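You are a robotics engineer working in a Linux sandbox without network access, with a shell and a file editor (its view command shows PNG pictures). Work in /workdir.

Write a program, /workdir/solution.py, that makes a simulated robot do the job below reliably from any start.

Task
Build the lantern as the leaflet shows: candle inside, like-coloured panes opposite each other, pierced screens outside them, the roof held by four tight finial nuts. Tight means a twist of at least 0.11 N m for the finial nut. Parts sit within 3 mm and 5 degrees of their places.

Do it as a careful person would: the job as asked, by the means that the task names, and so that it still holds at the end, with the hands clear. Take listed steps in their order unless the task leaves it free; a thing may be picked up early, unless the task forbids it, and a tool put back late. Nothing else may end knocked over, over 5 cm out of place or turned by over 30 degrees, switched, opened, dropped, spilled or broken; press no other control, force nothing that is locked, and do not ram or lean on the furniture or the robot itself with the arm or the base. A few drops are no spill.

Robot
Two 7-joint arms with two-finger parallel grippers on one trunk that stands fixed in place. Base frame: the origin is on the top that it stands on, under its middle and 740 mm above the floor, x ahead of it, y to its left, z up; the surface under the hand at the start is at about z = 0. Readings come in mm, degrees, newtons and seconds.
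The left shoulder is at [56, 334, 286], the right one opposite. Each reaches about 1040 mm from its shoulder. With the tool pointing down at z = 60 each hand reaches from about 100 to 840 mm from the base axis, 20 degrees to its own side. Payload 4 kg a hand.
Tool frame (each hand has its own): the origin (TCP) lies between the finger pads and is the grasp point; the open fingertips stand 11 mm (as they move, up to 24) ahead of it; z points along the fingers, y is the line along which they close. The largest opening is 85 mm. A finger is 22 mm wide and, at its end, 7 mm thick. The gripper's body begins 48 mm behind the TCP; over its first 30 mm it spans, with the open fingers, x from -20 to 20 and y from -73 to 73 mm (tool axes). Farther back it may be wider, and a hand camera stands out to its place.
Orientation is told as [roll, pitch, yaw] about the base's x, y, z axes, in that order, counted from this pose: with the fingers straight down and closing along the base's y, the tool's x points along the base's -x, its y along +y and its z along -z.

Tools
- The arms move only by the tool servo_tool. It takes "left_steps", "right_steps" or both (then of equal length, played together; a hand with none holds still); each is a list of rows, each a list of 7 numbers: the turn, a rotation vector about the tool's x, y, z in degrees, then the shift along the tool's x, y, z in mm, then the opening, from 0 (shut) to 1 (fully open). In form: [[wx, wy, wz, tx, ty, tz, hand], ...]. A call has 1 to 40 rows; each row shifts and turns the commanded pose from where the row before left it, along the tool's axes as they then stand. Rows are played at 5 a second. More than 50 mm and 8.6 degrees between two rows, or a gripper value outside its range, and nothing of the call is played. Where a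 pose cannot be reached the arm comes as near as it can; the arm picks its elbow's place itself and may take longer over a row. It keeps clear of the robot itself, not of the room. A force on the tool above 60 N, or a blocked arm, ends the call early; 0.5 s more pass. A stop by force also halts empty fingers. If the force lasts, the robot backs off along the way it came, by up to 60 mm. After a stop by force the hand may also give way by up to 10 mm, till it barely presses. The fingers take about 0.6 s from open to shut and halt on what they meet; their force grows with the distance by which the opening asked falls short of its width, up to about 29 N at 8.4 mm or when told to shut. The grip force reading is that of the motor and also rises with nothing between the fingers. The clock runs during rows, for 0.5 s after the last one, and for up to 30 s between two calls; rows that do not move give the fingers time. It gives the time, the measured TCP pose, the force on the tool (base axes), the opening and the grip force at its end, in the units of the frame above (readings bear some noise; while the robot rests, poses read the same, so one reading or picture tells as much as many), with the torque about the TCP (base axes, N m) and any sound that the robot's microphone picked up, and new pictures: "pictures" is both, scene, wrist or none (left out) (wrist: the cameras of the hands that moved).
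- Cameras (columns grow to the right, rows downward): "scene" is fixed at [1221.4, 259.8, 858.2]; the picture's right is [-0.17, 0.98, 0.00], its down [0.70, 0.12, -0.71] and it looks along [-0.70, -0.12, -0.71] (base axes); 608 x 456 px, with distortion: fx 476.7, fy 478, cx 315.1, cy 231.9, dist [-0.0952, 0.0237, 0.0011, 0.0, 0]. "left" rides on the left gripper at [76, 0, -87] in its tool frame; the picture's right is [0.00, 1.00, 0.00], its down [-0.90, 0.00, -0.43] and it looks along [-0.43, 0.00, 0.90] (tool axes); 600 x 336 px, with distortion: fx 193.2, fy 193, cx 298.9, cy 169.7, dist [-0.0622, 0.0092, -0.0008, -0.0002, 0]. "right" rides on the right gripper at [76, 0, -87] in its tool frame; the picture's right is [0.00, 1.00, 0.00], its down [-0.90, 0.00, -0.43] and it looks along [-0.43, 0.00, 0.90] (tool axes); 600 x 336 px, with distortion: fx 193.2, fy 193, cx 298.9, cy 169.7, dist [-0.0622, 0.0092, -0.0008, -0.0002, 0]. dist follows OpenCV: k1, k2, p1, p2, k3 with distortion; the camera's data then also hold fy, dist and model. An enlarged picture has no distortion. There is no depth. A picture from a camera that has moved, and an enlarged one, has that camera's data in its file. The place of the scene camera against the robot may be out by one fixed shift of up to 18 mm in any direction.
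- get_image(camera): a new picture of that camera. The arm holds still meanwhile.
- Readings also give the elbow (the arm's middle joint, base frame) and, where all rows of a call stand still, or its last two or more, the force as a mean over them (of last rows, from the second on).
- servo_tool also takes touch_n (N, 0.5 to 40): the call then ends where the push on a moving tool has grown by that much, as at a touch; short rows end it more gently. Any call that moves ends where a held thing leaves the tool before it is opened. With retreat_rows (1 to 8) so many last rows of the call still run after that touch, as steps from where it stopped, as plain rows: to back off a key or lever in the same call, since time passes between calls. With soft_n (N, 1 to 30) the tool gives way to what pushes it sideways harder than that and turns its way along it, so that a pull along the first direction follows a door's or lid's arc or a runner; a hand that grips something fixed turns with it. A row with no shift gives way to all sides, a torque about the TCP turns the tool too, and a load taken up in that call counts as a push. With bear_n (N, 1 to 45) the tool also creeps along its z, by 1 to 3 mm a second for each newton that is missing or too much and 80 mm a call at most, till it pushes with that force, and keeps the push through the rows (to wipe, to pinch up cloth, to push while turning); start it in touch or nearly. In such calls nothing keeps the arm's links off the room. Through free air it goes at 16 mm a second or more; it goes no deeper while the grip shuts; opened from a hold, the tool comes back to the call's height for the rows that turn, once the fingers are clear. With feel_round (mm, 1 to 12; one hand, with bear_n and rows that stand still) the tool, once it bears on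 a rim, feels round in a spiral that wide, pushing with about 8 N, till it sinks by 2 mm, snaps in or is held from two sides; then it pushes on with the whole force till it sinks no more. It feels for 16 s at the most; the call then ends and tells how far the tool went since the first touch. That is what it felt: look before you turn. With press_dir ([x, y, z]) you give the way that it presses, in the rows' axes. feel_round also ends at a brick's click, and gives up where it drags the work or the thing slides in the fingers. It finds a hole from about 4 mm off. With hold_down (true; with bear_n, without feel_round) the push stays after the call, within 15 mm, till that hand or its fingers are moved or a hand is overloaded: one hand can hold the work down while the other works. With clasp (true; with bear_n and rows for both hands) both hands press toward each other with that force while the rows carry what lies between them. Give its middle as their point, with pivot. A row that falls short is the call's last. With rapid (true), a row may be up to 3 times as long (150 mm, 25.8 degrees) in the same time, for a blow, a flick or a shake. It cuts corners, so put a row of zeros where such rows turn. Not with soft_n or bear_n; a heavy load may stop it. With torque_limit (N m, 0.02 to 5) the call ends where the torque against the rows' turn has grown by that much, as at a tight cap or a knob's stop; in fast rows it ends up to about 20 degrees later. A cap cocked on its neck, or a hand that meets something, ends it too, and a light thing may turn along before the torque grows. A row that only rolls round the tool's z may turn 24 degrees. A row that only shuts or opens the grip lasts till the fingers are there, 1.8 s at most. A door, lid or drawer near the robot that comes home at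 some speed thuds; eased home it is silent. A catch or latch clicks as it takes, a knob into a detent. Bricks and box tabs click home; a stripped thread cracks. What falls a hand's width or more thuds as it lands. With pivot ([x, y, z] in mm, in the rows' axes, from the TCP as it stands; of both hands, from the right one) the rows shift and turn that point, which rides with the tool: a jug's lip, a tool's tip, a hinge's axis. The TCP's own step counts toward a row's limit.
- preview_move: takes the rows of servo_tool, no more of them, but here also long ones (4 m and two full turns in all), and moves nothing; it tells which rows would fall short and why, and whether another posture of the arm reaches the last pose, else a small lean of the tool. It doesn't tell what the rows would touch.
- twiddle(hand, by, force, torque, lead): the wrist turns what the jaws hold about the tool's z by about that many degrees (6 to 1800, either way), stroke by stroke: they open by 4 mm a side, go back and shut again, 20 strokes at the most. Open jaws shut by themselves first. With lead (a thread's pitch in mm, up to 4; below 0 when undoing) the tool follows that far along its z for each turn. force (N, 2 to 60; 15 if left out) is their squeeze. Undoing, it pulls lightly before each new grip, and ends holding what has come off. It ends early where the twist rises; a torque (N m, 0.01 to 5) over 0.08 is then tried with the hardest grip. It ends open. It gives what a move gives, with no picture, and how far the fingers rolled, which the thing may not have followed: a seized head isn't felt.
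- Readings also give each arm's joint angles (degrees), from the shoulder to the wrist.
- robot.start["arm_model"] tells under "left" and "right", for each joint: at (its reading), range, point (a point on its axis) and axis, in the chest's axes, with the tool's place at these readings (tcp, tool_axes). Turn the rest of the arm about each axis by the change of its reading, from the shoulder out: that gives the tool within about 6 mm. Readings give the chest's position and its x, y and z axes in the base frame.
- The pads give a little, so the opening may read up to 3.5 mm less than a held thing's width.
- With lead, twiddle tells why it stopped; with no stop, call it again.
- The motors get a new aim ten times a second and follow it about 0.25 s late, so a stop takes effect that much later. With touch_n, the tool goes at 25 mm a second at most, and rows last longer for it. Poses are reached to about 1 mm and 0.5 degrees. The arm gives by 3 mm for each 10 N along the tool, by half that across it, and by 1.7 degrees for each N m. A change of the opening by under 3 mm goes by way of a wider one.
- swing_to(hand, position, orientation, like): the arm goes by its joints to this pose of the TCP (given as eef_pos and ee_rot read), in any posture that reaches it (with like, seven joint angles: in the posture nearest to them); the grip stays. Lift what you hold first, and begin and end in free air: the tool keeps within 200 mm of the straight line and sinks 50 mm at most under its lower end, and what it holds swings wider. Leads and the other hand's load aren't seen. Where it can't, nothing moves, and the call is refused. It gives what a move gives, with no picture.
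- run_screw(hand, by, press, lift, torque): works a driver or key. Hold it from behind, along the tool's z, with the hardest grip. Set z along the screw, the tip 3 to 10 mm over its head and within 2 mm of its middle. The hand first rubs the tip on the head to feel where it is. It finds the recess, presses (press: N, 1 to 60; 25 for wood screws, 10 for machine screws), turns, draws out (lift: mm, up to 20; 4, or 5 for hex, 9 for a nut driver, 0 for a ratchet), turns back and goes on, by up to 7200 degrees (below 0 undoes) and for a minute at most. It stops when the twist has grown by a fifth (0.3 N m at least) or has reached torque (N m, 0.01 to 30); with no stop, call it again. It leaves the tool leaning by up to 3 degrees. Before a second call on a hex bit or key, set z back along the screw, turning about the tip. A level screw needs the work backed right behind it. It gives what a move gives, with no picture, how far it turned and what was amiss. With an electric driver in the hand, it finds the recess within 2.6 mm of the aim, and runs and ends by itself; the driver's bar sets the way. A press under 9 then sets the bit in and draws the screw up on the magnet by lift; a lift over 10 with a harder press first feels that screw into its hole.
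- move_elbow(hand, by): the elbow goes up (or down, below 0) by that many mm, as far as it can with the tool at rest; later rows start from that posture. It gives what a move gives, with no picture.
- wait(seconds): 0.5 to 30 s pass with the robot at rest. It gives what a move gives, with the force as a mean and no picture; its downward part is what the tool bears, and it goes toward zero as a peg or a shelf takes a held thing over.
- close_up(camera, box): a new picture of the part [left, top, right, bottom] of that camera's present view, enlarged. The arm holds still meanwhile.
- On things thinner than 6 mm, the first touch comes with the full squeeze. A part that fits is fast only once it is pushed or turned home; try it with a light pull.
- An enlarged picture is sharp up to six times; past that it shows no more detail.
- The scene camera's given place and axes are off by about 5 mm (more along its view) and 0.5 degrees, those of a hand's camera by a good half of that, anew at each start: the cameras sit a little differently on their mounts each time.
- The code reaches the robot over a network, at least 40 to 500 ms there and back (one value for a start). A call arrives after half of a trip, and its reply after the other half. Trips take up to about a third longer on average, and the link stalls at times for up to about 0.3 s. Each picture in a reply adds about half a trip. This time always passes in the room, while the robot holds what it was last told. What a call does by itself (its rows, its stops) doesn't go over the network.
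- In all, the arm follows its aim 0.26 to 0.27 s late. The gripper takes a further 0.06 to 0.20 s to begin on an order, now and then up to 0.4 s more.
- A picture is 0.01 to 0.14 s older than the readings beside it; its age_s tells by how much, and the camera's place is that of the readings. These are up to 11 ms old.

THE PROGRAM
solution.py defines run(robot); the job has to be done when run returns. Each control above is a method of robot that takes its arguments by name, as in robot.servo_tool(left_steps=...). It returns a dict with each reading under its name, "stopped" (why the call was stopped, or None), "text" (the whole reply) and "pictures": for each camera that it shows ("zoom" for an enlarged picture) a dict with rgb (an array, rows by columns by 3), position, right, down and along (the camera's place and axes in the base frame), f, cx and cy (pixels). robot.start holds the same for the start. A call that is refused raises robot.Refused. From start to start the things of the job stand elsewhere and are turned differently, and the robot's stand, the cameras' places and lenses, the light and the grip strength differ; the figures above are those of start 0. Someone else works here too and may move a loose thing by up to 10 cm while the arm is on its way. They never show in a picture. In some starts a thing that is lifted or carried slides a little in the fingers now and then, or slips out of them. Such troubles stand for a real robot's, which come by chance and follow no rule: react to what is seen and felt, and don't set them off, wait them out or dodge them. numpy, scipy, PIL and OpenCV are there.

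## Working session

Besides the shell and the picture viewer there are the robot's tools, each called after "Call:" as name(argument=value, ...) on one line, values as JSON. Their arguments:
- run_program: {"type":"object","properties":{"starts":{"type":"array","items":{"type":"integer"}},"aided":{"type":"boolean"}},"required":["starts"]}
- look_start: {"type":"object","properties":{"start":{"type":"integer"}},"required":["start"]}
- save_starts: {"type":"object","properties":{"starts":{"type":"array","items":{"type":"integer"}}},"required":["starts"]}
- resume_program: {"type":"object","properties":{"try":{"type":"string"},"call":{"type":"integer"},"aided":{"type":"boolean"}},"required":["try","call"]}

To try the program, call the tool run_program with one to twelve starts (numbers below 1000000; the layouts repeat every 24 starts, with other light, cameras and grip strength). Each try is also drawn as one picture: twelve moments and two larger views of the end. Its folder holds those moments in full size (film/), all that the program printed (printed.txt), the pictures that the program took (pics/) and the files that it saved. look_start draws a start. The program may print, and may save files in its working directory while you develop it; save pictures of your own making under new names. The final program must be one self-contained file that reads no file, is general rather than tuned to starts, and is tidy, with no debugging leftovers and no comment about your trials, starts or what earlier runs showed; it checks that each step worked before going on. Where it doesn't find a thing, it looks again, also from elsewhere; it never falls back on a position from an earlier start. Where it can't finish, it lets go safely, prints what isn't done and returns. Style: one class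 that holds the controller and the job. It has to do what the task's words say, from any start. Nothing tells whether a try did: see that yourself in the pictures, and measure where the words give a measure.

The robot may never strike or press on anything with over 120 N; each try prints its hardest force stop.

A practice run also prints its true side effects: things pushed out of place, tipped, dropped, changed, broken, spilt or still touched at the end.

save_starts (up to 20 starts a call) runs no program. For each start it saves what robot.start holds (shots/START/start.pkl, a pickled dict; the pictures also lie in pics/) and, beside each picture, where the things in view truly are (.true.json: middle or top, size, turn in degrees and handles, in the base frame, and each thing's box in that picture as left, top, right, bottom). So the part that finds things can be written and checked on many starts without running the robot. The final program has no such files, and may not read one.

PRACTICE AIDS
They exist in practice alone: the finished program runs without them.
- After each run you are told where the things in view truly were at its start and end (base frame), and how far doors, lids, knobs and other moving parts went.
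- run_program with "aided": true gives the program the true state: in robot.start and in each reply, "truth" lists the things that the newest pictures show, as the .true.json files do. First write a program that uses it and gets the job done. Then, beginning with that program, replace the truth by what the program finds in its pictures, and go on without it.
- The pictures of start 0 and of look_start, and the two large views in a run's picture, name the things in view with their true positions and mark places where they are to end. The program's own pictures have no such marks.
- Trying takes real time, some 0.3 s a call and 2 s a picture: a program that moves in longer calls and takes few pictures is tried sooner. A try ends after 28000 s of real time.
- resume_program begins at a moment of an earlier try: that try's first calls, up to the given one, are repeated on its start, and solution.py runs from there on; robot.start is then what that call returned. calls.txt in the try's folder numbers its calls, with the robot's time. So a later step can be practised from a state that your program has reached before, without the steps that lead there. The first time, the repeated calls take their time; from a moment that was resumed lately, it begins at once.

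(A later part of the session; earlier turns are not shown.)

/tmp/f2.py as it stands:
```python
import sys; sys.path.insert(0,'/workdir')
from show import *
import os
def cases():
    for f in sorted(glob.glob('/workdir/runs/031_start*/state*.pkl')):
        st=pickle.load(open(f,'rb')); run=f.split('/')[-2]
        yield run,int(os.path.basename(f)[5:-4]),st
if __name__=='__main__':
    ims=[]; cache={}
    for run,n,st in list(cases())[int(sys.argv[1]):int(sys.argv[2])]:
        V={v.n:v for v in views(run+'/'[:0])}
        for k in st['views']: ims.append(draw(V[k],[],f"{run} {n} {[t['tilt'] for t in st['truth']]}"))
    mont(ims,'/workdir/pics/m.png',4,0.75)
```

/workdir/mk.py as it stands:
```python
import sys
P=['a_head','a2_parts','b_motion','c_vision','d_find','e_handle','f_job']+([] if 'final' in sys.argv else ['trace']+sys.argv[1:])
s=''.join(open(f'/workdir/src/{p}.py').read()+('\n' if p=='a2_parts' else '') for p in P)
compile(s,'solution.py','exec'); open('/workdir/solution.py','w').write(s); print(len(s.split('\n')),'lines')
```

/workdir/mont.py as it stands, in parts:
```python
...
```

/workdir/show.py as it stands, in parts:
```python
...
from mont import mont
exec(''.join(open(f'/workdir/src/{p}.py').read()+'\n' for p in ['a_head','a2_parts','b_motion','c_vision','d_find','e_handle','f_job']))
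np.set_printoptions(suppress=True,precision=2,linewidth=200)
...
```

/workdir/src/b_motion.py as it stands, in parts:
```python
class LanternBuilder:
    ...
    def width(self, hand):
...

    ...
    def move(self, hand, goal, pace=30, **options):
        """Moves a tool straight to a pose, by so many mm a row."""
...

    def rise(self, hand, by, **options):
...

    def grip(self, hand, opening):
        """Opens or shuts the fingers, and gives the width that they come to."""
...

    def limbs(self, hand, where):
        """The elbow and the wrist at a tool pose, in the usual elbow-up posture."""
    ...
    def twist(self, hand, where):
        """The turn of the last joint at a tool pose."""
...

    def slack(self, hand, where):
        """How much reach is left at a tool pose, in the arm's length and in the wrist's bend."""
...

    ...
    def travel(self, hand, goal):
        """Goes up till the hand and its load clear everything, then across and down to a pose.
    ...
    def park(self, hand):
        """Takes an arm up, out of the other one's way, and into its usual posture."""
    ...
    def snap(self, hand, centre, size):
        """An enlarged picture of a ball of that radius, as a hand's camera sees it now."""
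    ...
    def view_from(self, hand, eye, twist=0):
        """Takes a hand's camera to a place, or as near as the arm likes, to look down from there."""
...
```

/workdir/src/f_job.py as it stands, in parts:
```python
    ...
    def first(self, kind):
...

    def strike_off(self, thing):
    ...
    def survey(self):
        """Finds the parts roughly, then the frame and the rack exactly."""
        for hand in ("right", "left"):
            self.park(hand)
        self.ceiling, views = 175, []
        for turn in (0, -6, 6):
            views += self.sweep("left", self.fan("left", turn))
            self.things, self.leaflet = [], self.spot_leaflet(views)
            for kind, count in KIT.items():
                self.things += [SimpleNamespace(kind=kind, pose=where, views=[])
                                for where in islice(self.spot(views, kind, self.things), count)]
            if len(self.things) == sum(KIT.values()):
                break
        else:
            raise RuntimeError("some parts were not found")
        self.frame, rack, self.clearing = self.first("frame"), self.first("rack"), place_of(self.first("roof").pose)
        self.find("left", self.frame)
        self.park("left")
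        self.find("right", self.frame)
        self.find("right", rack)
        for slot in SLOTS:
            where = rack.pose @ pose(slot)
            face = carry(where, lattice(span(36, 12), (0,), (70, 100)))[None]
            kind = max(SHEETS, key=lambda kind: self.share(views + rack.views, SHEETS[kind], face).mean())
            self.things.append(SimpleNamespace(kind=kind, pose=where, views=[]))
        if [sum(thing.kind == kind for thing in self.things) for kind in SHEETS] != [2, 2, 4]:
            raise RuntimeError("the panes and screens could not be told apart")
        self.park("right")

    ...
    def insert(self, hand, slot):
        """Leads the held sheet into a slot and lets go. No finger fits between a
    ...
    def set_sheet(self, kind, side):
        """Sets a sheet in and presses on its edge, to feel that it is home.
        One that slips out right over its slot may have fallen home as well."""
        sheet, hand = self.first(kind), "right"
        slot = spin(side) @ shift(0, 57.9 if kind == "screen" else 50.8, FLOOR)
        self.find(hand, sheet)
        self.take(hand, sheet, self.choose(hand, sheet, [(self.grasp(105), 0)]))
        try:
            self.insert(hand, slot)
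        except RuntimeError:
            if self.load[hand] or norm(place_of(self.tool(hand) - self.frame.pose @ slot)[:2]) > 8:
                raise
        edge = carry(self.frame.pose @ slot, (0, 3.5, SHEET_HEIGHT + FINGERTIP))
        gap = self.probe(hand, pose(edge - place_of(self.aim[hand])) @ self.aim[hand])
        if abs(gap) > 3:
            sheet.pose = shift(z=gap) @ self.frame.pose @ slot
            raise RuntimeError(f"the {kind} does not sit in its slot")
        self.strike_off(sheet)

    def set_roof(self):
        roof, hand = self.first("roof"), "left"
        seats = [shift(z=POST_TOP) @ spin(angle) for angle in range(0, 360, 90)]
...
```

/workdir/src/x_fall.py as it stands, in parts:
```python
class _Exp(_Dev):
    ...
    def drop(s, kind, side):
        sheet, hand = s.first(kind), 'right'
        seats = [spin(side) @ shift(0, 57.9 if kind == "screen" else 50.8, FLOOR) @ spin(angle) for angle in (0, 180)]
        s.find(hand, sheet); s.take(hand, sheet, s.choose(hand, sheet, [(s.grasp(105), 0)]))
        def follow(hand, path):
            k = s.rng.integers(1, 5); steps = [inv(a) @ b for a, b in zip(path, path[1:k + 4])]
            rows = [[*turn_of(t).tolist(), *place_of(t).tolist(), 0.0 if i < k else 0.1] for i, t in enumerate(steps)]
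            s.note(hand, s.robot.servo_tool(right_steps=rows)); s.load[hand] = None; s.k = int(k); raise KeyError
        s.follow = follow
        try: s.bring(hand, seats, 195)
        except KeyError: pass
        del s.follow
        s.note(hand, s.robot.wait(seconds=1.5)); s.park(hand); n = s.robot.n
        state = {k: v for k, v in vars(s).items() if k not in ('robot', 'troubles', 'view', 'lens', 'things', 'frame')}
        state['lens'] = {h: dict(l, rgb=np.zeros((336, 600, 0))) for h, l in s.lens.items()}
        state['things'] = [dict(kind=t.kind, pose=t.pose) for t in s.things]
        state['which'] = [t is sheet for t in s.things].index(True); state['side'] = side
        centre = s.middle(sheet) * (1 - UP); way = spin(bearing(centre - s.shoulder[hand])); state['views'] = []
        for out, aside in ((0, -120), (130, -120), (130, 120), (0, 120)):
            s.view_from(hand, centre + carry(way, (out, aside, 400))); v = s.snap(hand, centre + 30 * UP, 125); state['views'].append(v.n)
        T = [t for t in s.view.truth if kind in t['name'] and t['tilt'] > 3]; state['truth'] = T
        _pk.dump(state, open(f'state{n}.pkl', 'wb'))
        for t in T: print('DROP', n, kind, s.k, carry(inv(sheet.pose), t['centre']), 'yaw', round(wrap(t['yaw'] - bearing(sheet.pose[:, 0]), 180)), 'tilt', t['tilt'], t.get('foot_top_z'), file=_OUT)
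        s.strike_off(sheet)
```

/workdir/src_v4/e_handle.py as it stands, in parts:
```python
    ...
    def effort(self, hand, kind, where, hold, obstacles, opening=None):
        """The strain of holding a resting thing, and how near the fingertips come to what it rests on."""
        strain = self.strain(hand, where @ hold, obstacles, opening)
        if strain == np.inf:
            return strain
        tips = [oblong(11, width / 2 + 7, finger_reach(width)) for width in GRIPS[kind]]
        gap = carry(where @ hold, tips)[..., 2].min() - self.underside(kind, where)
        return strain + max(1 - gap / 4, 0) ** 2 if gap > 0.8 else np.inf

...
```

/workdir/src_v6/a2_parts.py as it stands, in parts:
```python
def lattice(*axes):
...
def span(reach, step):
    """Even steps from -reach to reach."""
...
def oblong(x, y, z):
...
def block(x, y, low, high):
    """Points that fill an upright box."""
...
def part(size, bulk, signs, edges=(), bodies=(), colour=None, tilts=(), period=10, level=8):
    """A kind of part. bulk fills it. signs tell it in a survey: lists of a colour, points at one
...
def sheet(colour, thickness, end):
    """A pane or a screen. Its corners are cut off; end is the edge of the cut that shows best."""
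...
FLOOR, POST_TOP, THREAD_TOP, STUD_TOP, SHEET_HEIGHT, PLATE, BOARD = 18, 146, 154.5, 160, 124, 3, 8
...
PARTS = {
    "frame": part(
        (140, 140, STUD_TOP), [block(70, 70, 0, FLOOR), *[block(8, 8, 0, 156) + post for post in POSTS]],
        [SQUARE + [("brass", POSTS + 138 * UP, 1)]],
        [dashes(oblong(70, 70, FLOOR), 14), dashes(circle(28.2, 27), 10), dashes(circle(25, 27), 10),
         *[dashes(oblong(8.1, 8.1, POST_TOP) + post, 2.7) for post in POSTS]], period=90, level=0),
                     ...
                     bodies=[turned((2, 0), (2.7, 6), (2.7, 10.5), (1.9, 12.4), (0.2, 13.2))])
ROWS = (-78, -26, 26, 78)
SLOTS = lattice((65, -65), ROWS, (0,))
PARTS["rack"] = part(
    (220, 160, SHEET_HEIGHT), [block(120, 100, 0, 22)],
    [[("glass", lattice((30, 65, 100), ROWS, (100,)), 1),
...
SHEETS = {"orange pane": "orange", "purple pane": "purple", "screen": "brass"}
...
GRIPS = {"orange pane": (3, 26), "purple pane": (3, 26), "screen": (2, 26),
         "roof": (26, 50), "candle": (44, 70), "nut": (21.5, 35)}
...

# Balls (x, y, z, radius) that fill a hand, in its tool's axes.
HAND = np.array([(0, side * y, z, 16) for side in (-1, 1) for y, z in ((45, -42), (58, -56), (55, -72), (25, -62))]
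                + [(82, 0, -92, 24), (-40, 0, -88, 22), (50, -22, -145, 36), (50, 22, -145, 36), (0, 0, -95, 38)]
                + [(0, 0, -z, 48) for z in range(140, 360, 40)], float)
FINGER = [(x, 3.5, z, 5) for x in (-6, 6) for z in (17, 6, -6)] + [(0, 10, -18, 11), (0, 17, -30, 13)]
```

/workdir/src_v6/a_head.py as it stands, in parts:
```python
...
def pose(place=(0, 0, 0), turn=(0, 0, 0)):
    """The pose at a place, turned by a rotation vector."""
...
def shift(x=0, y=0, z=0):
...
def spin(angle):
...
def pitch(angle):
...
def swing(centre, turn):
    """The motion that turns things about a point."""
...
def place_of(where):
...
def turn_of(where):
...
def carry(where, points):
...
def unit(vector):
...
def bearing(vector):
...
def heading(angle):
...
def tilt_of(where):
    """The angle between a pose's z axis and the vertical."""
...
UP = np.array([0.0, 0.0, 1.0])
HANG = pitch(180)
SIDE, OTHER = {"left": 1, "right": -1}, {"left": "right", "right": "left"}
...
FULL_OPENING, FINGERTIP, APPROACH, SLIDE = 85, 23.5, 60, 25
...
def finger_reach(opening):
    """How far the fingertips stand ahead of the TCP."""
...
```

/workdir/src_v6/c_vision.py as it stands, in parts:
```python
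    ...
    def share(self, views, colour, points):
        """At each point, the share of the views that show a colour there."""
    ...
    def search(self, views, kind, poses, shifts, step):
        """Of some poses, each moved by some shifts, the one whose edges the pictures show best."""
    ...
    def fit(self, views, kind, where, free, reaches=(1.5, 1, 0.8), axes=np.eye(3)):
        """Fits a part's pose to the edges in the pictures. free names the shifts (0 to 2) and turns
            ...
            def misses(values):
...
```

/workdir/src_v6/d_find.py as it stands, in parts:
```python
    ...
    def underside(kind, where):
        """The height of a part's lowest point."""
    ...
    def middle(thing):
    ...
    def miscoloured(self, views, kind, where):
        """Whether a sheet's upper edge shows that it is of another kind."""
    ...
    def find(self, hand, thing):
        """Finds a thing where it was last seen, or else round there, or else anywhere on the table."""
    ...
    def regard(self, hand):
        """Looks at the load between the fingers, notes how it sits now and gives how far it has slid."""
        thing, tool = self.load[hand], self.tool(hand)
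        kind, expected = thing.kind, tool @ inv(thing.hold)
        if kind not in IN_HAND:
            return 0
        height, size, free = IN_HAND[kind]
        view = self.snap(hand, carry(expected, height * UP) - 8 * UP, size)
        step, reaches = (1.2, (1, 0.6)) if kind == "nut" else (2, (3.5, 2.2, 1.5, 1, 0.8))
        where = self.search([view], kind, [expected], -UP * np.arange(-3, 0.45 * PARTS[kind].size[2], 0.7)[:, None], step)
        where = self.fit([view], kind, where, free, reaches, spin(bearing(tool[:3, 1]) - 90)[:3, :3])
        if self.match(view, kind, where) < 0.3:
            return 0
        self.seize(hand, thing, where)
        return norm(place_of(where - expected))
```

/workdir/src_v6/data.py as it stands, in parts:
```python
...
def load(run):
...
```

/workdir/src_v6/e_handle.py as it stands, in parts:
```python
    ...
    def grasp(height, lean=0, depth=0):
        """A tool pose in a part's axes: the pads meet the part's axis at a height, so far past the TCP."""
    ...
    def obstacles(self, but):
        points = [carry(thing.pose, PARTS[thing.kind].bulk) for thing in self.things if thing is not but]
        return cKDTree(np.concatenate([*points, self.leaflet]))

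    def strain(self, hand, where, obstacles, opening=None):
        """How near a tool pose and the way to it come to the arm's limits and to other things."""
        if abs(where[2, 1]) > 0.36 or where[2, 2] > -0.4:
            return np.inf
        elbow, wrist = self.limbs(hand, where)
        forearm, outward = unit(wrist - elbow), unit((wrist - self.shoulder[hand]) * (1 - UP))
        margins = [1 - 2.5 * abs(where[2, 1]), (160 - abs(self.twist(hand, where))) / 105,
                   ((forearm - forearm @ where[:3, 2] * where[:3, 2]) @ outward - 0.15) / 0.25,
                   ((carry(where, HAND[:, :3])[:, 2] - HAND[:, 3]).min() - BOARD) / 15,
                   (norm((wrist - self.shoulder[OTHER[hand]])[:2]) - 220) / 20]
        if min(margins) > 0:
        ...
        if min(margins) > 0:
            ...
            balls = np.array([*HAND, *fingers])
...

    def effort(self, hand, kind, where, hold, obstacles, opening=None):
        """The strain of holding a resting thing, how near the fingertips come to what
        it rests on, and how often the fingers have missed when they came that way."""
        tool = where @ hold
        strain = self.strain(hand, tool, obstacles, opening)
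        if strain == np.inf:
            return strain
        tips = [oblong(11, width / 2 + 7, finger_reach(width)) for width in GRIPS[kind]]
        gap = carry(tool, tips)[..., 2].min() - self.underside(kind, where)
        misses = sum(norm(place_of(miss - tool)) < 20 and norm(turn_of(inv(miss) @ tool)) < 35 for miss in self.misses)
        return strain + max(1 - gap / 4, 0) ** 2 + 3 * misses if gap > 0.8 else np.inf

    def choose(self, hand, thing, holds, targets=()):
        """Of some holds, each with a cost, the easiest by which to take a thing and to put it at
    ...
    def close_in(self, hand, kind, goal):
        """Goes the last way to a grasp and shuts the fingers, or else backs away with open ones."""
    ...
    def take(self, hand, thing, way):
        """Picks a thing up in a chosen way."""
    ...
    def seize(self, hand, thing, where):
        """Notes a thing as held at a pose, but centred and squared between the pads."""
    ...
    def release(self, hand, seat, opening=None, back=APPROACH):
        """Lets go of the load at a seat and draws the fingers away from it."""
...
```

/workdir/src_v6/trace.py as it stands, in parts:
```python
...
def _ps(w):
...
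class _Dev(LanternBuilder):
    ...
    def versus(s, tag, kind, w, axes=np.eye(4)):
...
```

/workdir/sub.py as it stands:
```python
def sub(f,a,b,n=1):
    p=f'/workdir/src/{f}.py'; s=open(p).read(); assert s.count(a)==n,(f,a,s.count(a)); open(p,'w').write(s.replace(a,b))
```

```bash
cd /workdir && cat > /tmp/f4.py <<'EOF'
import sys; sys.path.insert(0,'/workdir'); sys.path.insert(0,'/tmp')
from show import *
from f2 import cases
import time
F={**pickle.load(open('/tmp/f3_0.pkl','rb')),**pickle.load(open('/tmp/f3_11.pkl','rb'))}
PARTS['rack'].bulk=np.concatenate([block(130,110,0,0.01)]+[block(51,8.5,0,22)+s for s in SLOTS])
TRUNK=block(25,25,0,600)
class B(LanternBuilder):
    def obstacles(self, but):
        points = [carry(thing.pose, PARTS[thing.kind].bulk) for thing in self.things if thing is not but]
        return cKDTree(np.concatenate([*points, self.leaflet, TRUNK]))
    def strain(self, hand, where, obstacles, opening=None):
        if where[2, 2] > -0.4:
            return np.inf
        elbow, wrist = self.limbs(hand, where)
        forearm, outward = unit(wrist - elbow), unit((wrist - self.shoulder[hand]) * (1 - UP))
        margins = [(160 - abs(self.twist(hand, where))) / 105,
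                   ((forearm - forearm @ where[:3, 2] * where[:3, 2]) @ outward - 0.15) / 0.25,
                   ((carry(where, HAND[:, :3])[:, 2] - HAND[:, 3]).min() - BOARD) / 15,
                   (min(norm((wrist - sh)[:2]) for sh in self.shoulder.values()) - 220) / 20]
        if min(margins) > 0:
            margins.append(min(self.slack(hand, where), self.slack(hand, where @ shift(z=-APPROACH)) + 5) / 20)
        if min(margins) > 0:
            fingers = [(x, side * (opening / 2 + y), z, radius)
                       for side in (-1, 1) for x, y, z, radius in FINGER if opening]
            balls = np.array([*HAND, *fingers])
            centres = carry(where, balls[:, :3] - UP * np.array([0, 0.5, 1])[:, None, None] * APPROACH)
            links = np.linspace((self.shoulder[hand], elbow), (elbow, wrist), 8)[1:]
            for points, radii in ((centres, balls[:, 3]), (links, (72, 45))):
                margins.append((obstacles.query(points, distance_upper_bound=90)[0] - radii).min() / 15)
        return sum(max(1 - margin, 0) ** 2 for margin in margins) if min(margins) > 0 else np.inf
def pinches(b,sheet):
    obs=b.obstacles(sheet); out=[]
    for (turn,half,length),depth,lean,slant,flip in product(((0,62,45),(90,45,62),(180,62,45),(270,45,62)),(14,22),span(45,15),span(70,10),(0,180)):
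        reach=depth*heading(lean)[0]+11*abs(heading(lean)[1]); c,s,_=heading(slant)
        near,far=4,1+4/c; rise=reach*s/c; opening=abs(rise)+near+far+2
        for along in span(length-16,10):
            edge=shift(z=62)@pitch(turn)@shift(along,0,half)@HANG
            tool=sheet.pose@edge@pose(turn=(slant,0,0))@shift(y=rise/2+np.sign(slant)*(far-near)/2)@pitch(lean)@shift(z=depth-finger_reach(opening))@spin(flip)
            if opening>70 or tool[2,2]>-0.4: continue
            if carry(tool,oblong(11,opening/2+7,FINGERTIP))[:,2].min()<0.5: continue
            for hand in SIDE:
                st=b.strain(hand,tool,obs,opening)
                if st<np.inf: out.append((st+(slant/50)**2+(lean/60)**2+(22-depth)/20+(along/80)**2,st,hand,turn,along,depth,lean,slant,flip,opening,180-tilt_of(tool),b.twist(hand,tool)))
    return sorted(out)
if __name__=='__main__':
  for run,n,st in list(cases())[int(sys.argv[1]):int(sys.argv[2])]:
    if not st['truth'] or F[run,n][0][0]<0.4: continue
    b=B.__new__(B); b.shoulder=st['shoulder']; b.leaflet=st['leaflet']; b.things=[SimpleNamespace(**t) for t in st['things']]
    sh=b.things[st['which']]; sh.pose=F[run,n][0][1]; t=time.time()
    P=pinches(b,sh)
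    print(run,n,sh.kind,st['truth'][0]['tilt'],f'{time.time()-t:.0f}s',len(P))
    for h in SIDE:
        for p in [p for p in P if p[2]==h][:1]: print('    c%.2f s%.2f %s edge%d al%.0f d%d lean%d slant%d flip%d op%.0f tilt%.0f tw%.0f'%p,flush=True)
EOF
export OMP_NUM_THREADS=1; (timeout 560 python3 /tmp/f4.py 0 11 > /tmp/a.txt &  timeout 560 python3 /tmp/f4.py 11 22 > /tmp/b.txt; wait); cat /tmp/a.txt /tmp/b.txt
```

```text
031_start0 117 screen 31 11s 1773
    c0.69 s0.32 left edge0 al-10 d22 lean0 slant30 flip180 op24 tilt1 tw37
    c0.31 s0.00 right edge90 al9 d22 lean-30 slant10 flip180 op15 tilt60 tw5
031_start0 79 orange pane 94 2s 0
031_start1 154 screen 90 10s 716
    c1.44 s0.40 left edge180 al0 d14 lean0 slant40 flip0 op24 tilt50 tw-36
    c1.42 s0.26 right edge90 al28 d14 lean0 slant40 flip180 op24 tilt49 tw53
031_start1 97 purple pane 35 15s 2064
    c0.00 s0.00 left edge180 al0 d22 lean0 slant0 flip0 op11 tilt35 tw-21
    c0.09 s0.05 right edge180 al0 d22 lean0 slant10 flip180 op15 tilt25 tw79
031_start10 116 purple pane 90 11s 95
    c2.89 s0.98 left edge180 al0 d14 lean-15 slant60 flip0 op43 tilt33 tw-18
    c2.24 s1.14 right edge270 al0 d14 lean15 slant40 flip0 op26 tilt52 tw-100
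031_start10 154 screen 107 7s 481
    c2.01 s0.51 left edge0 al-19 d22 lean0 slant60 flip180 op53 tilt12 tw51
    c1.93 s0.71 right edge90 al-28 d14 lean-15 slant40 flip180 op26 tilt49 tw41
031_start12 59 orange pane 50 13s 90
    c2.43 s0.97 left edge0 al0 d14 lean15 slant50 flip180 op33 tilt16 tw37
    c1.77 s0.40 right edge270 al28 d22 lean30 slant50 flip0 op42 tilt33 tw-57
031_start12 78 screen 68 11s 53
    c2.74 s0.91 left edge90 al-46 d22 lean15 slant60 flip180 op57 tilt47 tw83
    c2.04 s1.01 right edge90 al-46 d22 lean15 slant40 flip180 op32 tilt61 tw24
031_start13 118 screen 51 14s 638
    c1.67 s0.65 left edge0 al10 d22 lean0 slant50 flip180 op39 tilt0 tw39
    c0.31 s0.04 right edge90 al-18 d22 lean-15 slant20 flip180 op20 tilt65 tw26
031_start13 60 orange pane 27 20s 1539
    c0.70 s0.32 left edge180 al-10 d22 lean0 slant30 flip0 op24 tilt3 tw42
    c0.70 s0.32 right edge180 al-10 d22 lean0 slant30 flip180 op24 tilt3 tw58
031_start16 136 screen 28 19s 1915
    c0.64 s0.46 left edge0 al-10 d22 lean0 slant20 flip180 op19 tilt8 tw43
    c0.35 s0.00 right edge90 al18 d22 lean-30 slant10 flip180 op15 tilt59 tw1
031_start16 98 purple pane 86 3s 0
031_start18 135 screen 51 9s 595
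    c1.72 s0.72 left edge0 al0 d22 lean0 slant50 flip180 op39 tilt1 tw40
    c0.30 s0.03 right edge90 al-18 d22 lean-15 slant20 flip180 op20 tilt64 tw27
031_start18 78 orange pane 27 12s 1153
    c0.69 s0.31 left edge180 al-10 d22 lean0 slant30 flip0 op24 tilt3 tw49
    c0.69 s0.31 right edge180 al-10 d22 lean0 slant30 flip180 op24 tilt3 tw48
031_start20 136 screen 51 11s 559
    c2.23 s0.83 left edge0 al0 d14 lean0 slant50 flip180 op30 tilt0 tw38
    c0.34 s0.06 right edge90 al-18 d22 lean-15 slant20 flip180 op20 tilt65 tw25
031_start3 135 screen 32 16s 1897
    c0.65 s0.29 left edge0 al0 d22 lean0 slant30 flip180 op24 tilt2 tw36
    c0.24 s0.00 right edge90 al9 d22 lean-15 slant20 flip180 op20 tilt66 tw4
031_start3 97 purple pane 94 3s 0
031_start4 98 purple pane 90 12s 42
    c2.04 s0.33 left edge180 al-19 d14 lean-30 slant50 flip0 op34 tilt48 tw-22
    c2.17 s0.46 right edge180 al-19 d14 lean-30 slant50 flip0 op34 tilt48 tw-93
031_start7 116 purple pane 110 12s 448
    c1.49 s0.65 left edge180 al29 d22 lean-15 slant40 flip0 op32 tilt33 tw-11
    c0.65 s0.29 right edge180 al0 d22 lean0 slant30 flip180 op24 tilt40 tw62
031_start7 173 screen 51 17s 744
    c1.82 s0.37 left edge90 al-9 d22 lean0 slant60 flip180 op53 tilt47 tw81
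    c0.30 s0.03 right edge90 al-18 d22 lean-15 slant20 flip180 op20 tilt64 tw31
```

```bash
cd /workdir && python3 - <<'EOF'
from sub import sub
sub('a2_parts','''ROWS = (-78''','''PARTS["toppled"] = part(
    (90, 3, SHEET_HEIGHT), [PARTS["screen"].bulk], [],
    bodies=[np.concatenate([oblong(x, 1.2, z) for x, z in ((42, 0), (45, 3), (45, 121), (42, 124))])])
ROWS = (-78''')
sub('a2_parts','(220, 160, SHEET_HEIGHT), [block(120, 100, 0, 22)],','(220, 160, SHEET_HEIGHT), [block(130, 110, -1, 0), *[block(51, 8.5, 0, 22) + slot for slot in SLOTS]],')
sub('a2_parts','''# Balls (x, y, z, radius) that fill a hand, in its tool's axes.
''','''# Points that fill the trunk, and balls (x, y, z, radius) that fill a hand, in its tool's axes.
TRUNK = block(24, 24, 0, 600)
''')
sub('a2_parts','''FINGER = [(x, 3.5, z, 5) for x in (-6, 6) for z in (17, 6, -6)] + [(0, 10, -18, 11), (0, 17, -30, 13)]
''','''

def jaws(opening):
    """Balls that fill the fingers and the room between their pads."""
    pads = lattice((-6, 6), span(opening / 2 + 3.5, 6), (17, 6, -6), (5,))
    return [*pads, *[(0, side * (opening / 2 + y), z, radius)
                     for side in (-1, 1) for y, z, radius in ((10, -18, 11), (17, -30, 13))]]
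''')
sub('e_handle','np.concatenate([*points, self.leaflet])','np.concatenate([*points, self.leaflet, TRUNK])')
sub('e_handle','''        if abs(where[2, 1]) > 0.36 or where[2, 2] > -0.4:
            return np.inf
        elbow''','''        elbow''')
sub('e_handle','''margins = [1 - 2.5 * abs(where[2, 1]), (160 - abs(self.twist(hand, where))) / 105,''','''margins = [(160 - abs(self.twist(hand, where))) / 105, (norm(wrist - self.shoulder[hand]) - 270) / 20,''')
sub('e_handle','''            fingers = [(x, side * (opening / 2 + y), z, radius)
                       for side in (-1, 1) for x, y, z, radius in FINGER if opening]
            balls = np.array([*HAND, *fingers])
''','''            balls = np.array([*HAND, *jaws(opening)]) if opening else HAND
''')
sub('e_handle','''        strain = self.strain(hand, tool, obstacles, opening)
        if strain == np.inf:
            return strain
''','''        if abs(tool[2, 1]) > 0.36 or tool[2, 2] > -0.4:
            return np.inf
        strain = self.strain(hand, tool, obstacles, opening) + (2.5 * tool[2, 1]) ** 2
        if strain == np.inf:
            return strain
''')
sub('e_handle','''        misses = sum(norm(place_of(miss - tool)) < 20 and norm(turn_of(inv(miss) @ tool)) < 35 for miss in self.misses)
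        return strain + max(1 - gap / 4, 0) ** 2 + 3 * misses if gap > 0.8 else np.inf
''','''        return strain + max(1 - gap / 4, 0) ** 2 + 3 * self.missed(tool) if gap > 0.8 else np.inf
''')
sub('e_handle','''    def effort(self''','''    def missed(self, tool):
        """How often the fingers have missed a thing when they came this way."""
        return sum(norm(place_of(miss - tool)) < 20 and norm(turn_of(inv(miss) @ tool)) < 35 for miss in self.misses)

    def effort(self''')
sub('e_handle','''        """The strain of holding a resting thing, how near the fingertips come to what
        it rests on, and how often the fingers have missed when they came that way."""''','''        """The strain of holding a resting thing, and how near the fingertips come to what it rests on."""''')
sub('d_find','''        where = self.search([view], kind, [expected], -UP * np.arange(-3, 0.45 * PARTS[kind].size[2], 0.7)[:, None], step)
''','''        drops = -UP * np.arange(-3, 0.45 * PARTS[kind].size[2], 0.7)[:, None]
        where = self.search([view], kind, [expected], drops, step)
''')
sub('f_job','self.things.append(SimpleNamespace(kind=kind, pose=where, views=[]))','self.things.append(SimpleNamespace(kind=kind, pose=where, views=[], home=None))')
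sub('f_job','''        self.find(hand, sheet)
        self.take(hand, sheet, self.choose(hand, sheet, [(self.grasp(105), 0)]))
''','''        if sheet.home is not None and self.find_toppled(hand, sheet):
            hand = self.pass_sheet(self.pinch_up(sheet))
        else:
            self.find(hand, sheet)
            sheet.home = sheet.pose
            self.take(hand, sheet, self.choose(hand, sheet, [(self.grasp(105), 0)]))
''')
sub('f_job','''            raise RuntimeError(f"the {kind} does not sit in its slot")
        self.strike_off(sheet)
''','''            raise RuntimeError(f"the {kind} does not sit in its slot")
        self.strike_off(sheet)
        if hand == "left":
            self.park(hand)
''')
s=open('mk.py').read().replace("'e_handle',","'e_handle','e2_fallen',"); open('mk.py','w').write(s)
s=open('show.py').read().replace("'e_handle',","'e_handle','e2_fallen',"); open('show.py','w').write(s)
EOF
cat > src/e2_fallen.py <<'EOF'

    # ---- Retrieving a sheet that has toppled ----

    def find_toppled(self, hand, sheet):
        """Looks for a sheet that leans or lies round its last place; tells whether it is there."""
        kind, centre, views = "toppled", self.middle(sheet) * (1 - UP), []
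        for offset in ((40, -120, 400), (150, -120, 400), (150, 120, 400), (40, 120, 400)):
            self.view_from(hand, centre + carry(spin(bearing(centre - self.shoulder[hand])), offset))
            views.append(self.snap(hand, centre + 30 * UP, 135))
        for turn in (0, 30, -30, 60, -60, 90):
            way, fits = spin(bearing(sheet.pose[:, 0]) + turn), []
            shifts = centre + carry(way, lattice(span(30, 5), span(110, 5), range(1, 30, 7)))
            for tilts in np.arange(15, 165, 5).reshape(-1, 3):
                poses = [way @ spin(yaw) @ pose(turn=(tilt, 0, 0)) @ shift(z=-SHEET_HEIGHT / 2)
                         for tilt, yaw in product(tilts, span(15, 5))]
                poses = [shift(z=-self.underside(kind, where)) @ where for where in poses]
                where = self.fit(views, kind, self.search(views, kind, poses, shifts, 5), range(6), (6, 4, 3, 2, 1.2))
                if abs(where[2, 1]) > 0.15 and not self.miscoloured(views, sheet.kind, where):
                    fits.append((np.mean([self.match(view, kind, where) for view in views]), where))
            match, where = max(fits, key=lambda fit: fit[0], default=(0, None))
            if match > 0.5:
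                sheet.pose = where
                return True
        return False

    @staticmethod
    def pinches():
        """Yields holds on a sheet's edges, each with a cost, and the tool pose and the opening to begin with:
        the fingers may come at a slant to the sheet, which then swings into line as they shut and rise."""
        for turn, depth, lean, slant, flip in product(range(0, 360, 90), (14, 22), span(45, 15), span(60, 10), (0, 180)):
            out, length = (45, SHEET_HEIGHT / 2) if turn % 180 else (SHEET_HEIGHT / 2, 45)
            reach = depth * heading(lean)[0] + 11 * abs(heading(lean)[1])
            over = (reach * abs(heading(slant)[1]) + 5) / heading(slant)[0]
            opening, aside = over + 7, np.sign(slant) * (over - 5) / 2
            for along in span(length - 16, 10):
                edge = shift(z=SHEET_HEIGHT / 2) @ pitch(turn) @ shift(along, 0, out) @ HANG
                fingers = pitch(lean) @ shift(z=depth - finger_reach(opening)) @ spin(flip)
                cost = (slant / 50) ** 2 + (lean / 60) ** 2 + (along / 80) ** 2 - depth / 20
                yield cost, edge @ fingers, edge @ pose(turn=(slant, 0, 0)) @ shift(y=aside) @ fingers, opening

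    def pinch_up(self, sheet):
        """Picks a toppled sheet up by an edge that stands free, and gives the hand that holds it."""
        obstacles, best, way = self.obstacles(sheet), np.inf, None
        for cost, hold, start, opening in sorted(self.pinches(), key=lambda pinch: pinch[0]):
            tool = sheet.pose @ start
            tips = carry(tool, oblong(11, opening / 2 + 7, finger_reach(opening)))
            for hand in SIDE:
                if cost < best and tool[2, 2] < -0.4 and tips[:, 2].min() > 1:
                    total = cost + self.strain(hand, tool, obstacles, opening) + self.missed(tool)
                    if total < best:
                        best, way = total, (hand, hold, tool, opening)
        if way is None:
            raise RuntimeError(f"no finger gets under the {sheet.kind}")
        hand, sheet.hold, tool, self.opening[way[0]] = way
        self.misses.append(tool)
        self.park(OTHER[hand])
        self.travel(hand, tool @ shift(z=-APPROACH))
        if not self.move(hand, tool, pace=4, touch_n=4):
            self.move(hand, self.aim[hand] @ shift(z=-1.5))
        self.grip(hand, 0)
        held = self.tool(hand) @ inv(sheet.hold)
        lift = self.underside(sheet.kind, sheet.pose) - self.underside(sheet.kind, held)
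        self.rise(hand, lift + 40, pace=4)
        if abs(self.width(hand) - GRIPS[sheet.kind][0]) > 1.1:
            raise RuntimeError(f"the fingers missed the {sheet.kind}")
        self.load[hand] = sheet
        return hand

    def pass_sheet(self, giver):
        """Holds a sheet out for the other hand, which looks at it from both sides and takes it by an end."""
        sheet, hand, kind = self.load[giver], OTHER[giver], "toppled"
        ends = [shift(z=SHEET_HEIGHT / 2) @ pitch(turn) @ spin(flip) @ shift(z=-SHEET_HEIGHT / 2)
                for turn, flip in product((0, 180), (0, 180))]
        near = cKDTree(carry(sheet.hold, HAND[:, :3]))
        end = max(ends, key=lambda end: near.query(carry(end @ self.grasp(105), HAND[:, :3]))[0].mean())
        sheet.hold, hold, obstacles = inv(end) @ sheet.hold, self.grasp(105), self.obstacles(sheet)
        meeting = min((pose((430, 0, 300)) @ spin(yaw) @ pitch(turn) @ shift(z=-SHEET_HEIGHT / 2)
                       for yaw, turn in product((90, -90), range(0, 360, 10))),
                      key=lambda where: sum(self.strain(*arm, obstacles) + arm[1][2, 2] ** 2 * 0 + np.exp(2 * arm[1][2, 2])
                                            for arm in ((giver, where @ sheet.hold), (hand, where @ hold))))
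        self.travel(giver, meeting @ sheet.hold)
        self.opening[hand], views = GRIPS[sheet.kind][1], []
        for aside in (-130, 130):
            self.travel(hand, meeting @ hold @ shift(0, aside, -APPROACH - 20))
            views.append(self.snap(hand, carry(meeting, UP * SHEET_HEIGHT / 2), 110))
        pinch = place_of(self.tool(giver))
        poses = [swing(pinch, meeting[:3, 1] * angle) @ meeting for angle in span(30, 2)]
        where = self.search(views, kind, poses, lattice(span(24, 2), (0,), span(24, 2)) @ meeting[:3, :3].T, 3)
        where = self.fit(views, kind, where, range(6), (3, 2, 1.2, 0.8))
        if min(self.match(view, kind, where) for view in views) < 0.4:
            raise RuntimeError(f"the {sheet.kind} can't be made out in the fingers")
        self.travel(hand, where @ hold @ shift(z=-APPROACH))
        self.close_in(hand, sheet.kind, where @ hold)
        self.seize(hand, sheet, where)
        self.release(giver, sheet.home)
        self.park(giver)
        return hand
EOF
cat > src/x_res.py <<'EOF'
class _Exp(_Dev):
    def __init__(s, robot):
        import glob
        s.robot = robot; s.troubles = (RuntimeError, ValueError, cv2.error, robot.Refused)
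        for st in _STATES:
            if abs(st['reading']['t'] - robot.start['t']) < 3 and norm(np.subtract(st['reading']['right_joint angles'], robot.start['right_joint angles'])) < 0.6 and norm(np.subtract(st['reading']['left_joint angles'], robot.start['left_joint angles'])) < 0.6: break
        else: raise KeyError(robot.start['t'])
        vars(s).update(st); s.reading.update(robot.start); print(st['name'], file=_OUT)
        s.things = [SimpleNamespace(**t, views=[], home=None) for t in st['things']]; s.frame = s.first('frame')
        s.sheet = s.things[st['which']]; s.sheet.home = s.sheet.pose; s.things.sort(key=lambda t: t is not s.sheet)
    def steps(s):
        yield 'sheet', partial(s.set_sheet, s.sheet.kind, s.side)
    def find_toppled(s, hand, sheet):
        ok = super().find_toppled(hand, sheet); print('  toppled', ok, _ps(sheet.pose)); s.versus('', sheet.kind, sheet.pose); return ok
EOF
cat > mkres.py <<'EOF'
import pickle,glob,base64,zlib,numpy as np
S=[]
for f in sorted(glob.glob('/workdir/runs/0[3-9]*_start*/state*.pkl')):
    st=pickle.load(open(f,'rb')); st['name']=f[14:]
    st['reading']={k:v for k,v in st['reading'].items() if k not in('pictures','truth','text','arm_model')}
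    for k in ('rng','truth','views'): st.pop(k,None)
    st['leaflet']=st['leaflet'][::3].astype(np.float16); S.append(st)
b=base64.b64encode(zlib.compress(pickle.dumps(S))).decode()
open('/workdir/src/x_states.py','w').write(f"import base64,zlib\n_STATES=_pk.loads(zlib.decompress(base64.b64decode({b!r})))\n"); print(len(S),len(b))
EOF
python3 mkres.py; grep -n "def miscoloured" -A6 src/d_find.py
```

```text
22 731228
75:    def miscoloured(self, views, kind, where):
76-        """Whether a sheet's upper edge shows that it is of another kind."""
77-        rim = carry(where, lattice(span(36, 6), (0,), (SHEET_HEIGHT,)))[None]
78-        return kind in SHEETS and any((self.share(views, colour, rim).mean() > 0.12) != (colour == SHEETS[kind])
79-                                      for colour in ("orange", "purple"))
80-
81-    def stations(self, hand, thing, turn):
```

```bash
cd /workdir && python3 - <<'EOF'
from sub import sub
sub('d_find','''    def miscoloured(self, views, kind, where):
        """Whether a sheet's upper edge shows that it is of another kind."""
        rim = carry(where, lattice(span(36, 6), (0,), (SHEET_HEIGHT,)))[None]
        return kind in SHEETS and any((self.share(views, colour, rim).mean() > 0.12)''','''    def miscoloured(self, views, kind, where, height=SHEET_HEIGHT):
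        """Whether a line across a sheet shows that it is of another kind."""
        line = carry(where, lattice(span(36, 6), (0,), (height,)))[None]
        return kind in SHEETS and any((self.share(views, colour, line).mean() > 0.12)''')
sub('e2_fallen','self.miscoloured(views, sheet.kind, where):','self.miscoloured(views, sheet.kind, where, 60):')
sub('e2_fallen',' + arm[1][2, 2] ** 2 * 0','')
EOF
cat > /tmp/f5.py <<'EOF'
import sys; sys.path.insert(0,'/workdir'); sys.path.insert(0,'/tmp')
from show import *
from f2 import cases
import time
F={**pickle.load(open('/tmp/f3_0.pkl','rb')),**pickle.load(open('/tmp/f3_11.pkl','rb'))}
class Stop(Exception): pass
class B(LanternBuilder):
    def park(s,h): pass
    def travel(s,h,g): s.goal=h,g; raise Stop
for run,n,st in list(cases())[int(sys.argv[1]):int(sys.argv[2])]:
    if not st['truth'] or F[run,n][0][0]<0.4: continue
    b=B.__new__(B); vars(b).update(st); b.things=[SimpleNamespace(**t) for t in st['things']]
    sh=b.things[st['which']]; sh.pose=F[run,n][0][1]; t=time.time()
    print(run,n,sh.kind,st['truth'][0]['tilt'],end=' ')
    try: b.pinch_up(sh)
    except RuntimeError as e: print(e); continue
    except Stop: pass
    h,g=b.goal; tool=b.misses[-1]; rel=inv(sh.pose)@tool
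    print(f'{time.time()-t:.0f}s',h,'op%.0f'%b.opening[h],'at',place_of(sh.hold).round(),'dir',sh.hold[:3,2].round(2),'slant%.0f'%np.degrees(np.arcsin(rel[1,2])),'tilt%.0f'%(180-tilt_of(tool)),'strain%.2f'%b.strain(h,tool,b.obstacles(sh),b.opening[h]),end=' | ')
    b.load[h]=sh
    try: b.pass_sheet(h)
    except Stop: pass
    g=b.goal[1]; o=g@inv(sh.hold)@b.grasp(105); ob=b.obstacles(sh)
    print('meet tilt %.0f %.0f strain %.2f %.2f tw %.0f %.0f'%(180-tilt_of(g),180-tilt_of(o),b.strain(h,g,ob),b.strain(OTHER[h],o,ob),b.twist(h,g),b.twist(OTHER[h],o)),flush=True)
EOF
export OMP_NUM_THREADS=1; (timeout 560 python3 /tmp/f5.py 0 11 > /tmp/a.txt 2>&1 &  timeout 560 python3 /tmp/f5.py 11 22 > /tmp/b.txt 2>&1; wait); cat /tmp/a.txt /tmp/b.txt
```

```text
031_start0 117 screen 31 4s right op16 at [46.  0. 53.] dir [-0.87  0.   -0.5 ] slant-9 tilt60 strain0.01 | meet tilt 50 70 strain 0.12 0.00 tw 92 46
031_start0 79 orange pane 94 no finger gets under the orange pane
031_start1 154 screen 90 11s right op25 at [53.  0. 44.] dir [-1.  0. -0.] slant-40 tilt49 strain0.47 | meet tilt 40 50 strain 0.17 0.07 tw -99 83
031_start1 97 purple pane 35 4s left op12 at [ 0.  0. -1.] dir [-0.  0.  1.] slant-0 tilt35 strain0.00 | meet tilt 80 100 strain 0.78 1.00 tw -148 -9
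031_start10 116 purple pane 90 16s right op27 at [-53.   0.  64.] dir [ 0.97  0.   -0.26] slant-38 tilt52 strain1.15 | meet tilt 45 60 strain 0.08 0.01 tw 85 63
031_start10 154 screen 107 8s right op27 at [53.  0. 92.] dir [-0.97  0.   -0.26] slant-38 tilt49 strain0.74 | meet tilt 35 70 strain 0.03 0.00 tw 72 46
031_start12 59 orange pane 50 9s right op44 at [-43.   0.  89.] dir [ 0.87  0.   -0.5 ] slant-42 tilt33 strain0.43 | meet tilt 50 70 strain 0.16 0.00 tw 97 46
031_start12 78 screen 68 7s right op34 at [ 45.   0. 108.] dir [-0.97  0.    0.26] slant-38 tilt61 strain1.00 | meet tilt 25 50 strain 0.01 0.07 tw 63 83
031_start13 118 screen 51 2s right op21 at [46.  0. 81.] dir [-0.97  0.   -0.26] slant-19 tilt65 strain0.04 | meet tilt 45 60 strain 0.10 0.01 tw 88 63
031_start13 60 orange pane 27 10s right op26 at [-45.   0.  71.] dir [0.71 0.   0.71] slant-21 tilt38 strain0.31 | meet tilt 55 80 strain 0.19 0.00 tw 101 31
031_start16 136 screen 28 2s right op16 at [46.  0. 44.] dir [-0.87  0.   -0.5 ] slant-9 tilt59 strain0.01 | meet tilt 50 70 strain 0.11 0.00 tw 90 46
031_start16 98 purple pane 86 no finger gets under the purple pane
031_start18 135 screen 51 4s right op21 at [46.  0. 81.] dir [-0.97  0.   -0.26] slant-19 tilt64 strain0.03 | meet tilt 45 60 strain 0.10 0.01 tw 89 63
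031_start18 78 orange pane 27 19s right op16 at [-46.   0.  80.] dir [0.71 0.   0.71] slant-7 tilt47 strain1.29 | meet tilt 65 70 strain 0.00 0.00 tw -61 46
031_start20 136 screen 51 4s right op21 at [46.  0. 81.] dir [-0.97  0.   -0.26] slant-19 tilt65 strain0.07 | meet tilt 45 60 strain 0.10 0.01 tw 88 63
031_start3 135 screen 32 4s right op21 at [46.  0. 53.] dir [-0.97  0.   -0.26] slant-19 tilt66 strain0.01 | meet tilt 45 60 strain 0.08 0.01 tw 84 63
031_start3 97 purple pane 94 no finger gets under the purple pane
031_start4 98 purple pane 90 13s right op41 at [-52.   0.  53.] dir [1. 0. 0.] slant-60 tilt30 strain1.02 | meet tilt 40 50 strain 0.19 0.07 tw -100 83
031_start7 116 purple pane 110 4s right op21 at [ 0.  0. -9.] dir [-0.  0.  1.] slant-30 tilt40 strain0.19 | meet tilt 100 80 strain 0.96 0.00 tw -10 31
031_start7 173 screen 51 3s right op21 at [46.  0. 81.] dir [-0.97  0.   -0.26] slant-19 tilt64 strain0.03 | meet tilt 45 60 strain 0.10 0.01 tw 88 63
```

```bash
cd /workdir && python3 mk.py x_states x_res
```

```text
1409 lines
```

Call:
resume_program(try="031_start1", call=154, aided=true)

```text
start 1: the program crashed; ended at 320 s after 0 calls; force stops 0; side effects: none; picture: runs/032_start1/film.png
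truly, at the start (base frame, mm): lantern frame middle [374.0, 62.0, 80.0], turned 142.0 degrees; pierced screen middle [269.0, -240.0, 70.0], turned -45.0 degrees; pierced screen middle [306.0, -203.0, 70.0], turned -45.0 degrees; pierced screen middle [343.0, -166.0, 70.0], turned -45.0 degrees; pierced screen middle [380.0, -129.0, 70.0], turned -45.0 degrees; orange pane middle [178.0, -147.0, 70.0], turned -45.0 degrees; purple pane middle [215.0, -110.0, 70.0], turned -45.0 degrees; orange pane middle [252.0, -73.0, 70.0], turned -45.0 degrees; purple pane middle [289.0, -37.0, 70.0], turned -45.0 degrees; pillar candle middle [723.0, 388.0, 43.0], turned 26.0 degrees; lantern roof middle [584.0, 253.0, 48.0], turned -139.0 degrees; finial nut middle [621.0, 148.0, 23.0], turned -164.0 degrees; finial nut middle [777.0, 107.0, 10.0], turned 125.0 degrees; finial nut middle [720.0, 251.0, 23.0], turned 136.0 degrees; finial nut middle [831.0, 285.0, 15.0], turned -144.0 degrees; lantern sheet board middle [279.0, -138.0, 15.0], turned 45.0 degrees
truly, at the end (base frame, mm): lantern frame middle [374.0, 62.0, 80.0], turned 142.0 degrees; pierced screen middle [269.0, -240.0, 70.0], turned -45.0 degrees; pierced screen middle [306.0, -203.0, 70.0], turned -45.0 degrees; pierced screen middle [343.0, -166.0, 70.0], turned -45.0 degrees; pierced screen middle [380.0, -129.0, 70.0], turned -45.0 degrees; orange pane middle [415.0, 31.0, 80.0], turned -128.0 degrees; purple pane middle [215.0, -110.0, 70.0], turned -45.0 degrees; orange pane middle [334.0, 93.0, 80.0], turned -128.0 degrees; purple pane middle [289.0, -37.0, 70.0], turned -45.0 degrees; pillar candle middle [723.0, 388.0, 43.0], turned 26.0 degrees; lantern roof middle [584.0, 253.0, 48.0], turned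 -139.0 degrees; finial nut middle [621.0, 148.0, 23.0], turned -164.0 degrees; finial nut middle [777.0, 107.0, 10.0], turned 125.0 degrees; finial nut middle [720.0, 251.0, 23.0], turned 136.0 degrees; finial nut middle [831.0, 285.0, 15.0], turned -144.0 degrees; lantern leaflet middle [487.0, 484.0, 133.0], turned 36.0 degrees
Traceback (most recent call last):
  File "solution.py", line 1385, in run
    b = globals().get('_Exp', _Dev)(_Spy(robot))
  File "solution.py", line 1401, in __init__
    else: raise KeyError(robot.start['t'])
          ^^^^^^^^^^^^^^^^^^^^^^^^^^^^^^^^
KeyError: 320.2
```

```bash
cd /workdir; python3 - <<'EOF'
import pickle
for n in (97,154):
    st=pickle.load(open(f'/workdir/runs/031_start1/state{n}.pkl','rb')); r=st['reading']; print(r['t'],r['right_joint angles'],r['left_joint angles'])
EOF
sed -n '150,156p' runs/031_start1/calls.txt; ls runs/032_start1 runs/032_start1/*; cat runs/032_start1/calls.txt | tail -3; head -c 600 runs/031_start1/printed.txt
```

```text
213.1 [33.9, 3.7, -37.7, 102.9, 2.2, 74.3, -2.5] [-17.1, 10.1, -7.8, 82.6, 1.3, 87.6, 9.4]
336.8 [36.6, -11.4, -10.9, 114.9, -2.3, 76.2, 3.9] [-17.1, 10.1, -7.7, 82.6, 1.3, 87.6, 9.4]
150 317.9 s servo_tool
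151 319.4 s servo_tool
152 321.6 s servo_tool
153 323.7 s wait
154 328.1 s servo_tool
155 330.1 s servo_tool
156 330.2 s close_up
runs/032_start1/calls.txt
runs/032_start1/film.png
runs/032_start1/out.txt
runs/032_start1/printed.txt
runs/032_start1/solution.py

runs/032_start1:
calls.txt
film
film.png
out.txt
printed.txt
solution.py

runs/032_start1/film:
00_0s.png
01_20s.png
02_42s.png
03_64s.png
04_84s.png
05_105s.png
06_134s.png
07_162s.png
08_192s.png
09_228s.png
10_278s.png
11_320s.png
152 313.7 s servo_tool
153 315.8 s wait
154 320.2 s servo_tool
DROP 97 purple pane 1 [ 1.  30.7 74. ] yaw 5 tilt 35 [28.0, 137.0]
DROP 154 screen 3 [13.9 69.  23. ] yaw -12 tilt 90 [30.0, 32.0]
   #161 337s servo r [199.9, -157.0, 313.8] [-0.1, 0.1, -129.4] o 85.3 F [0.3, -0.8, -1.0] J [ 37 -11 -11 115  -2  76   4] 162 calls
```

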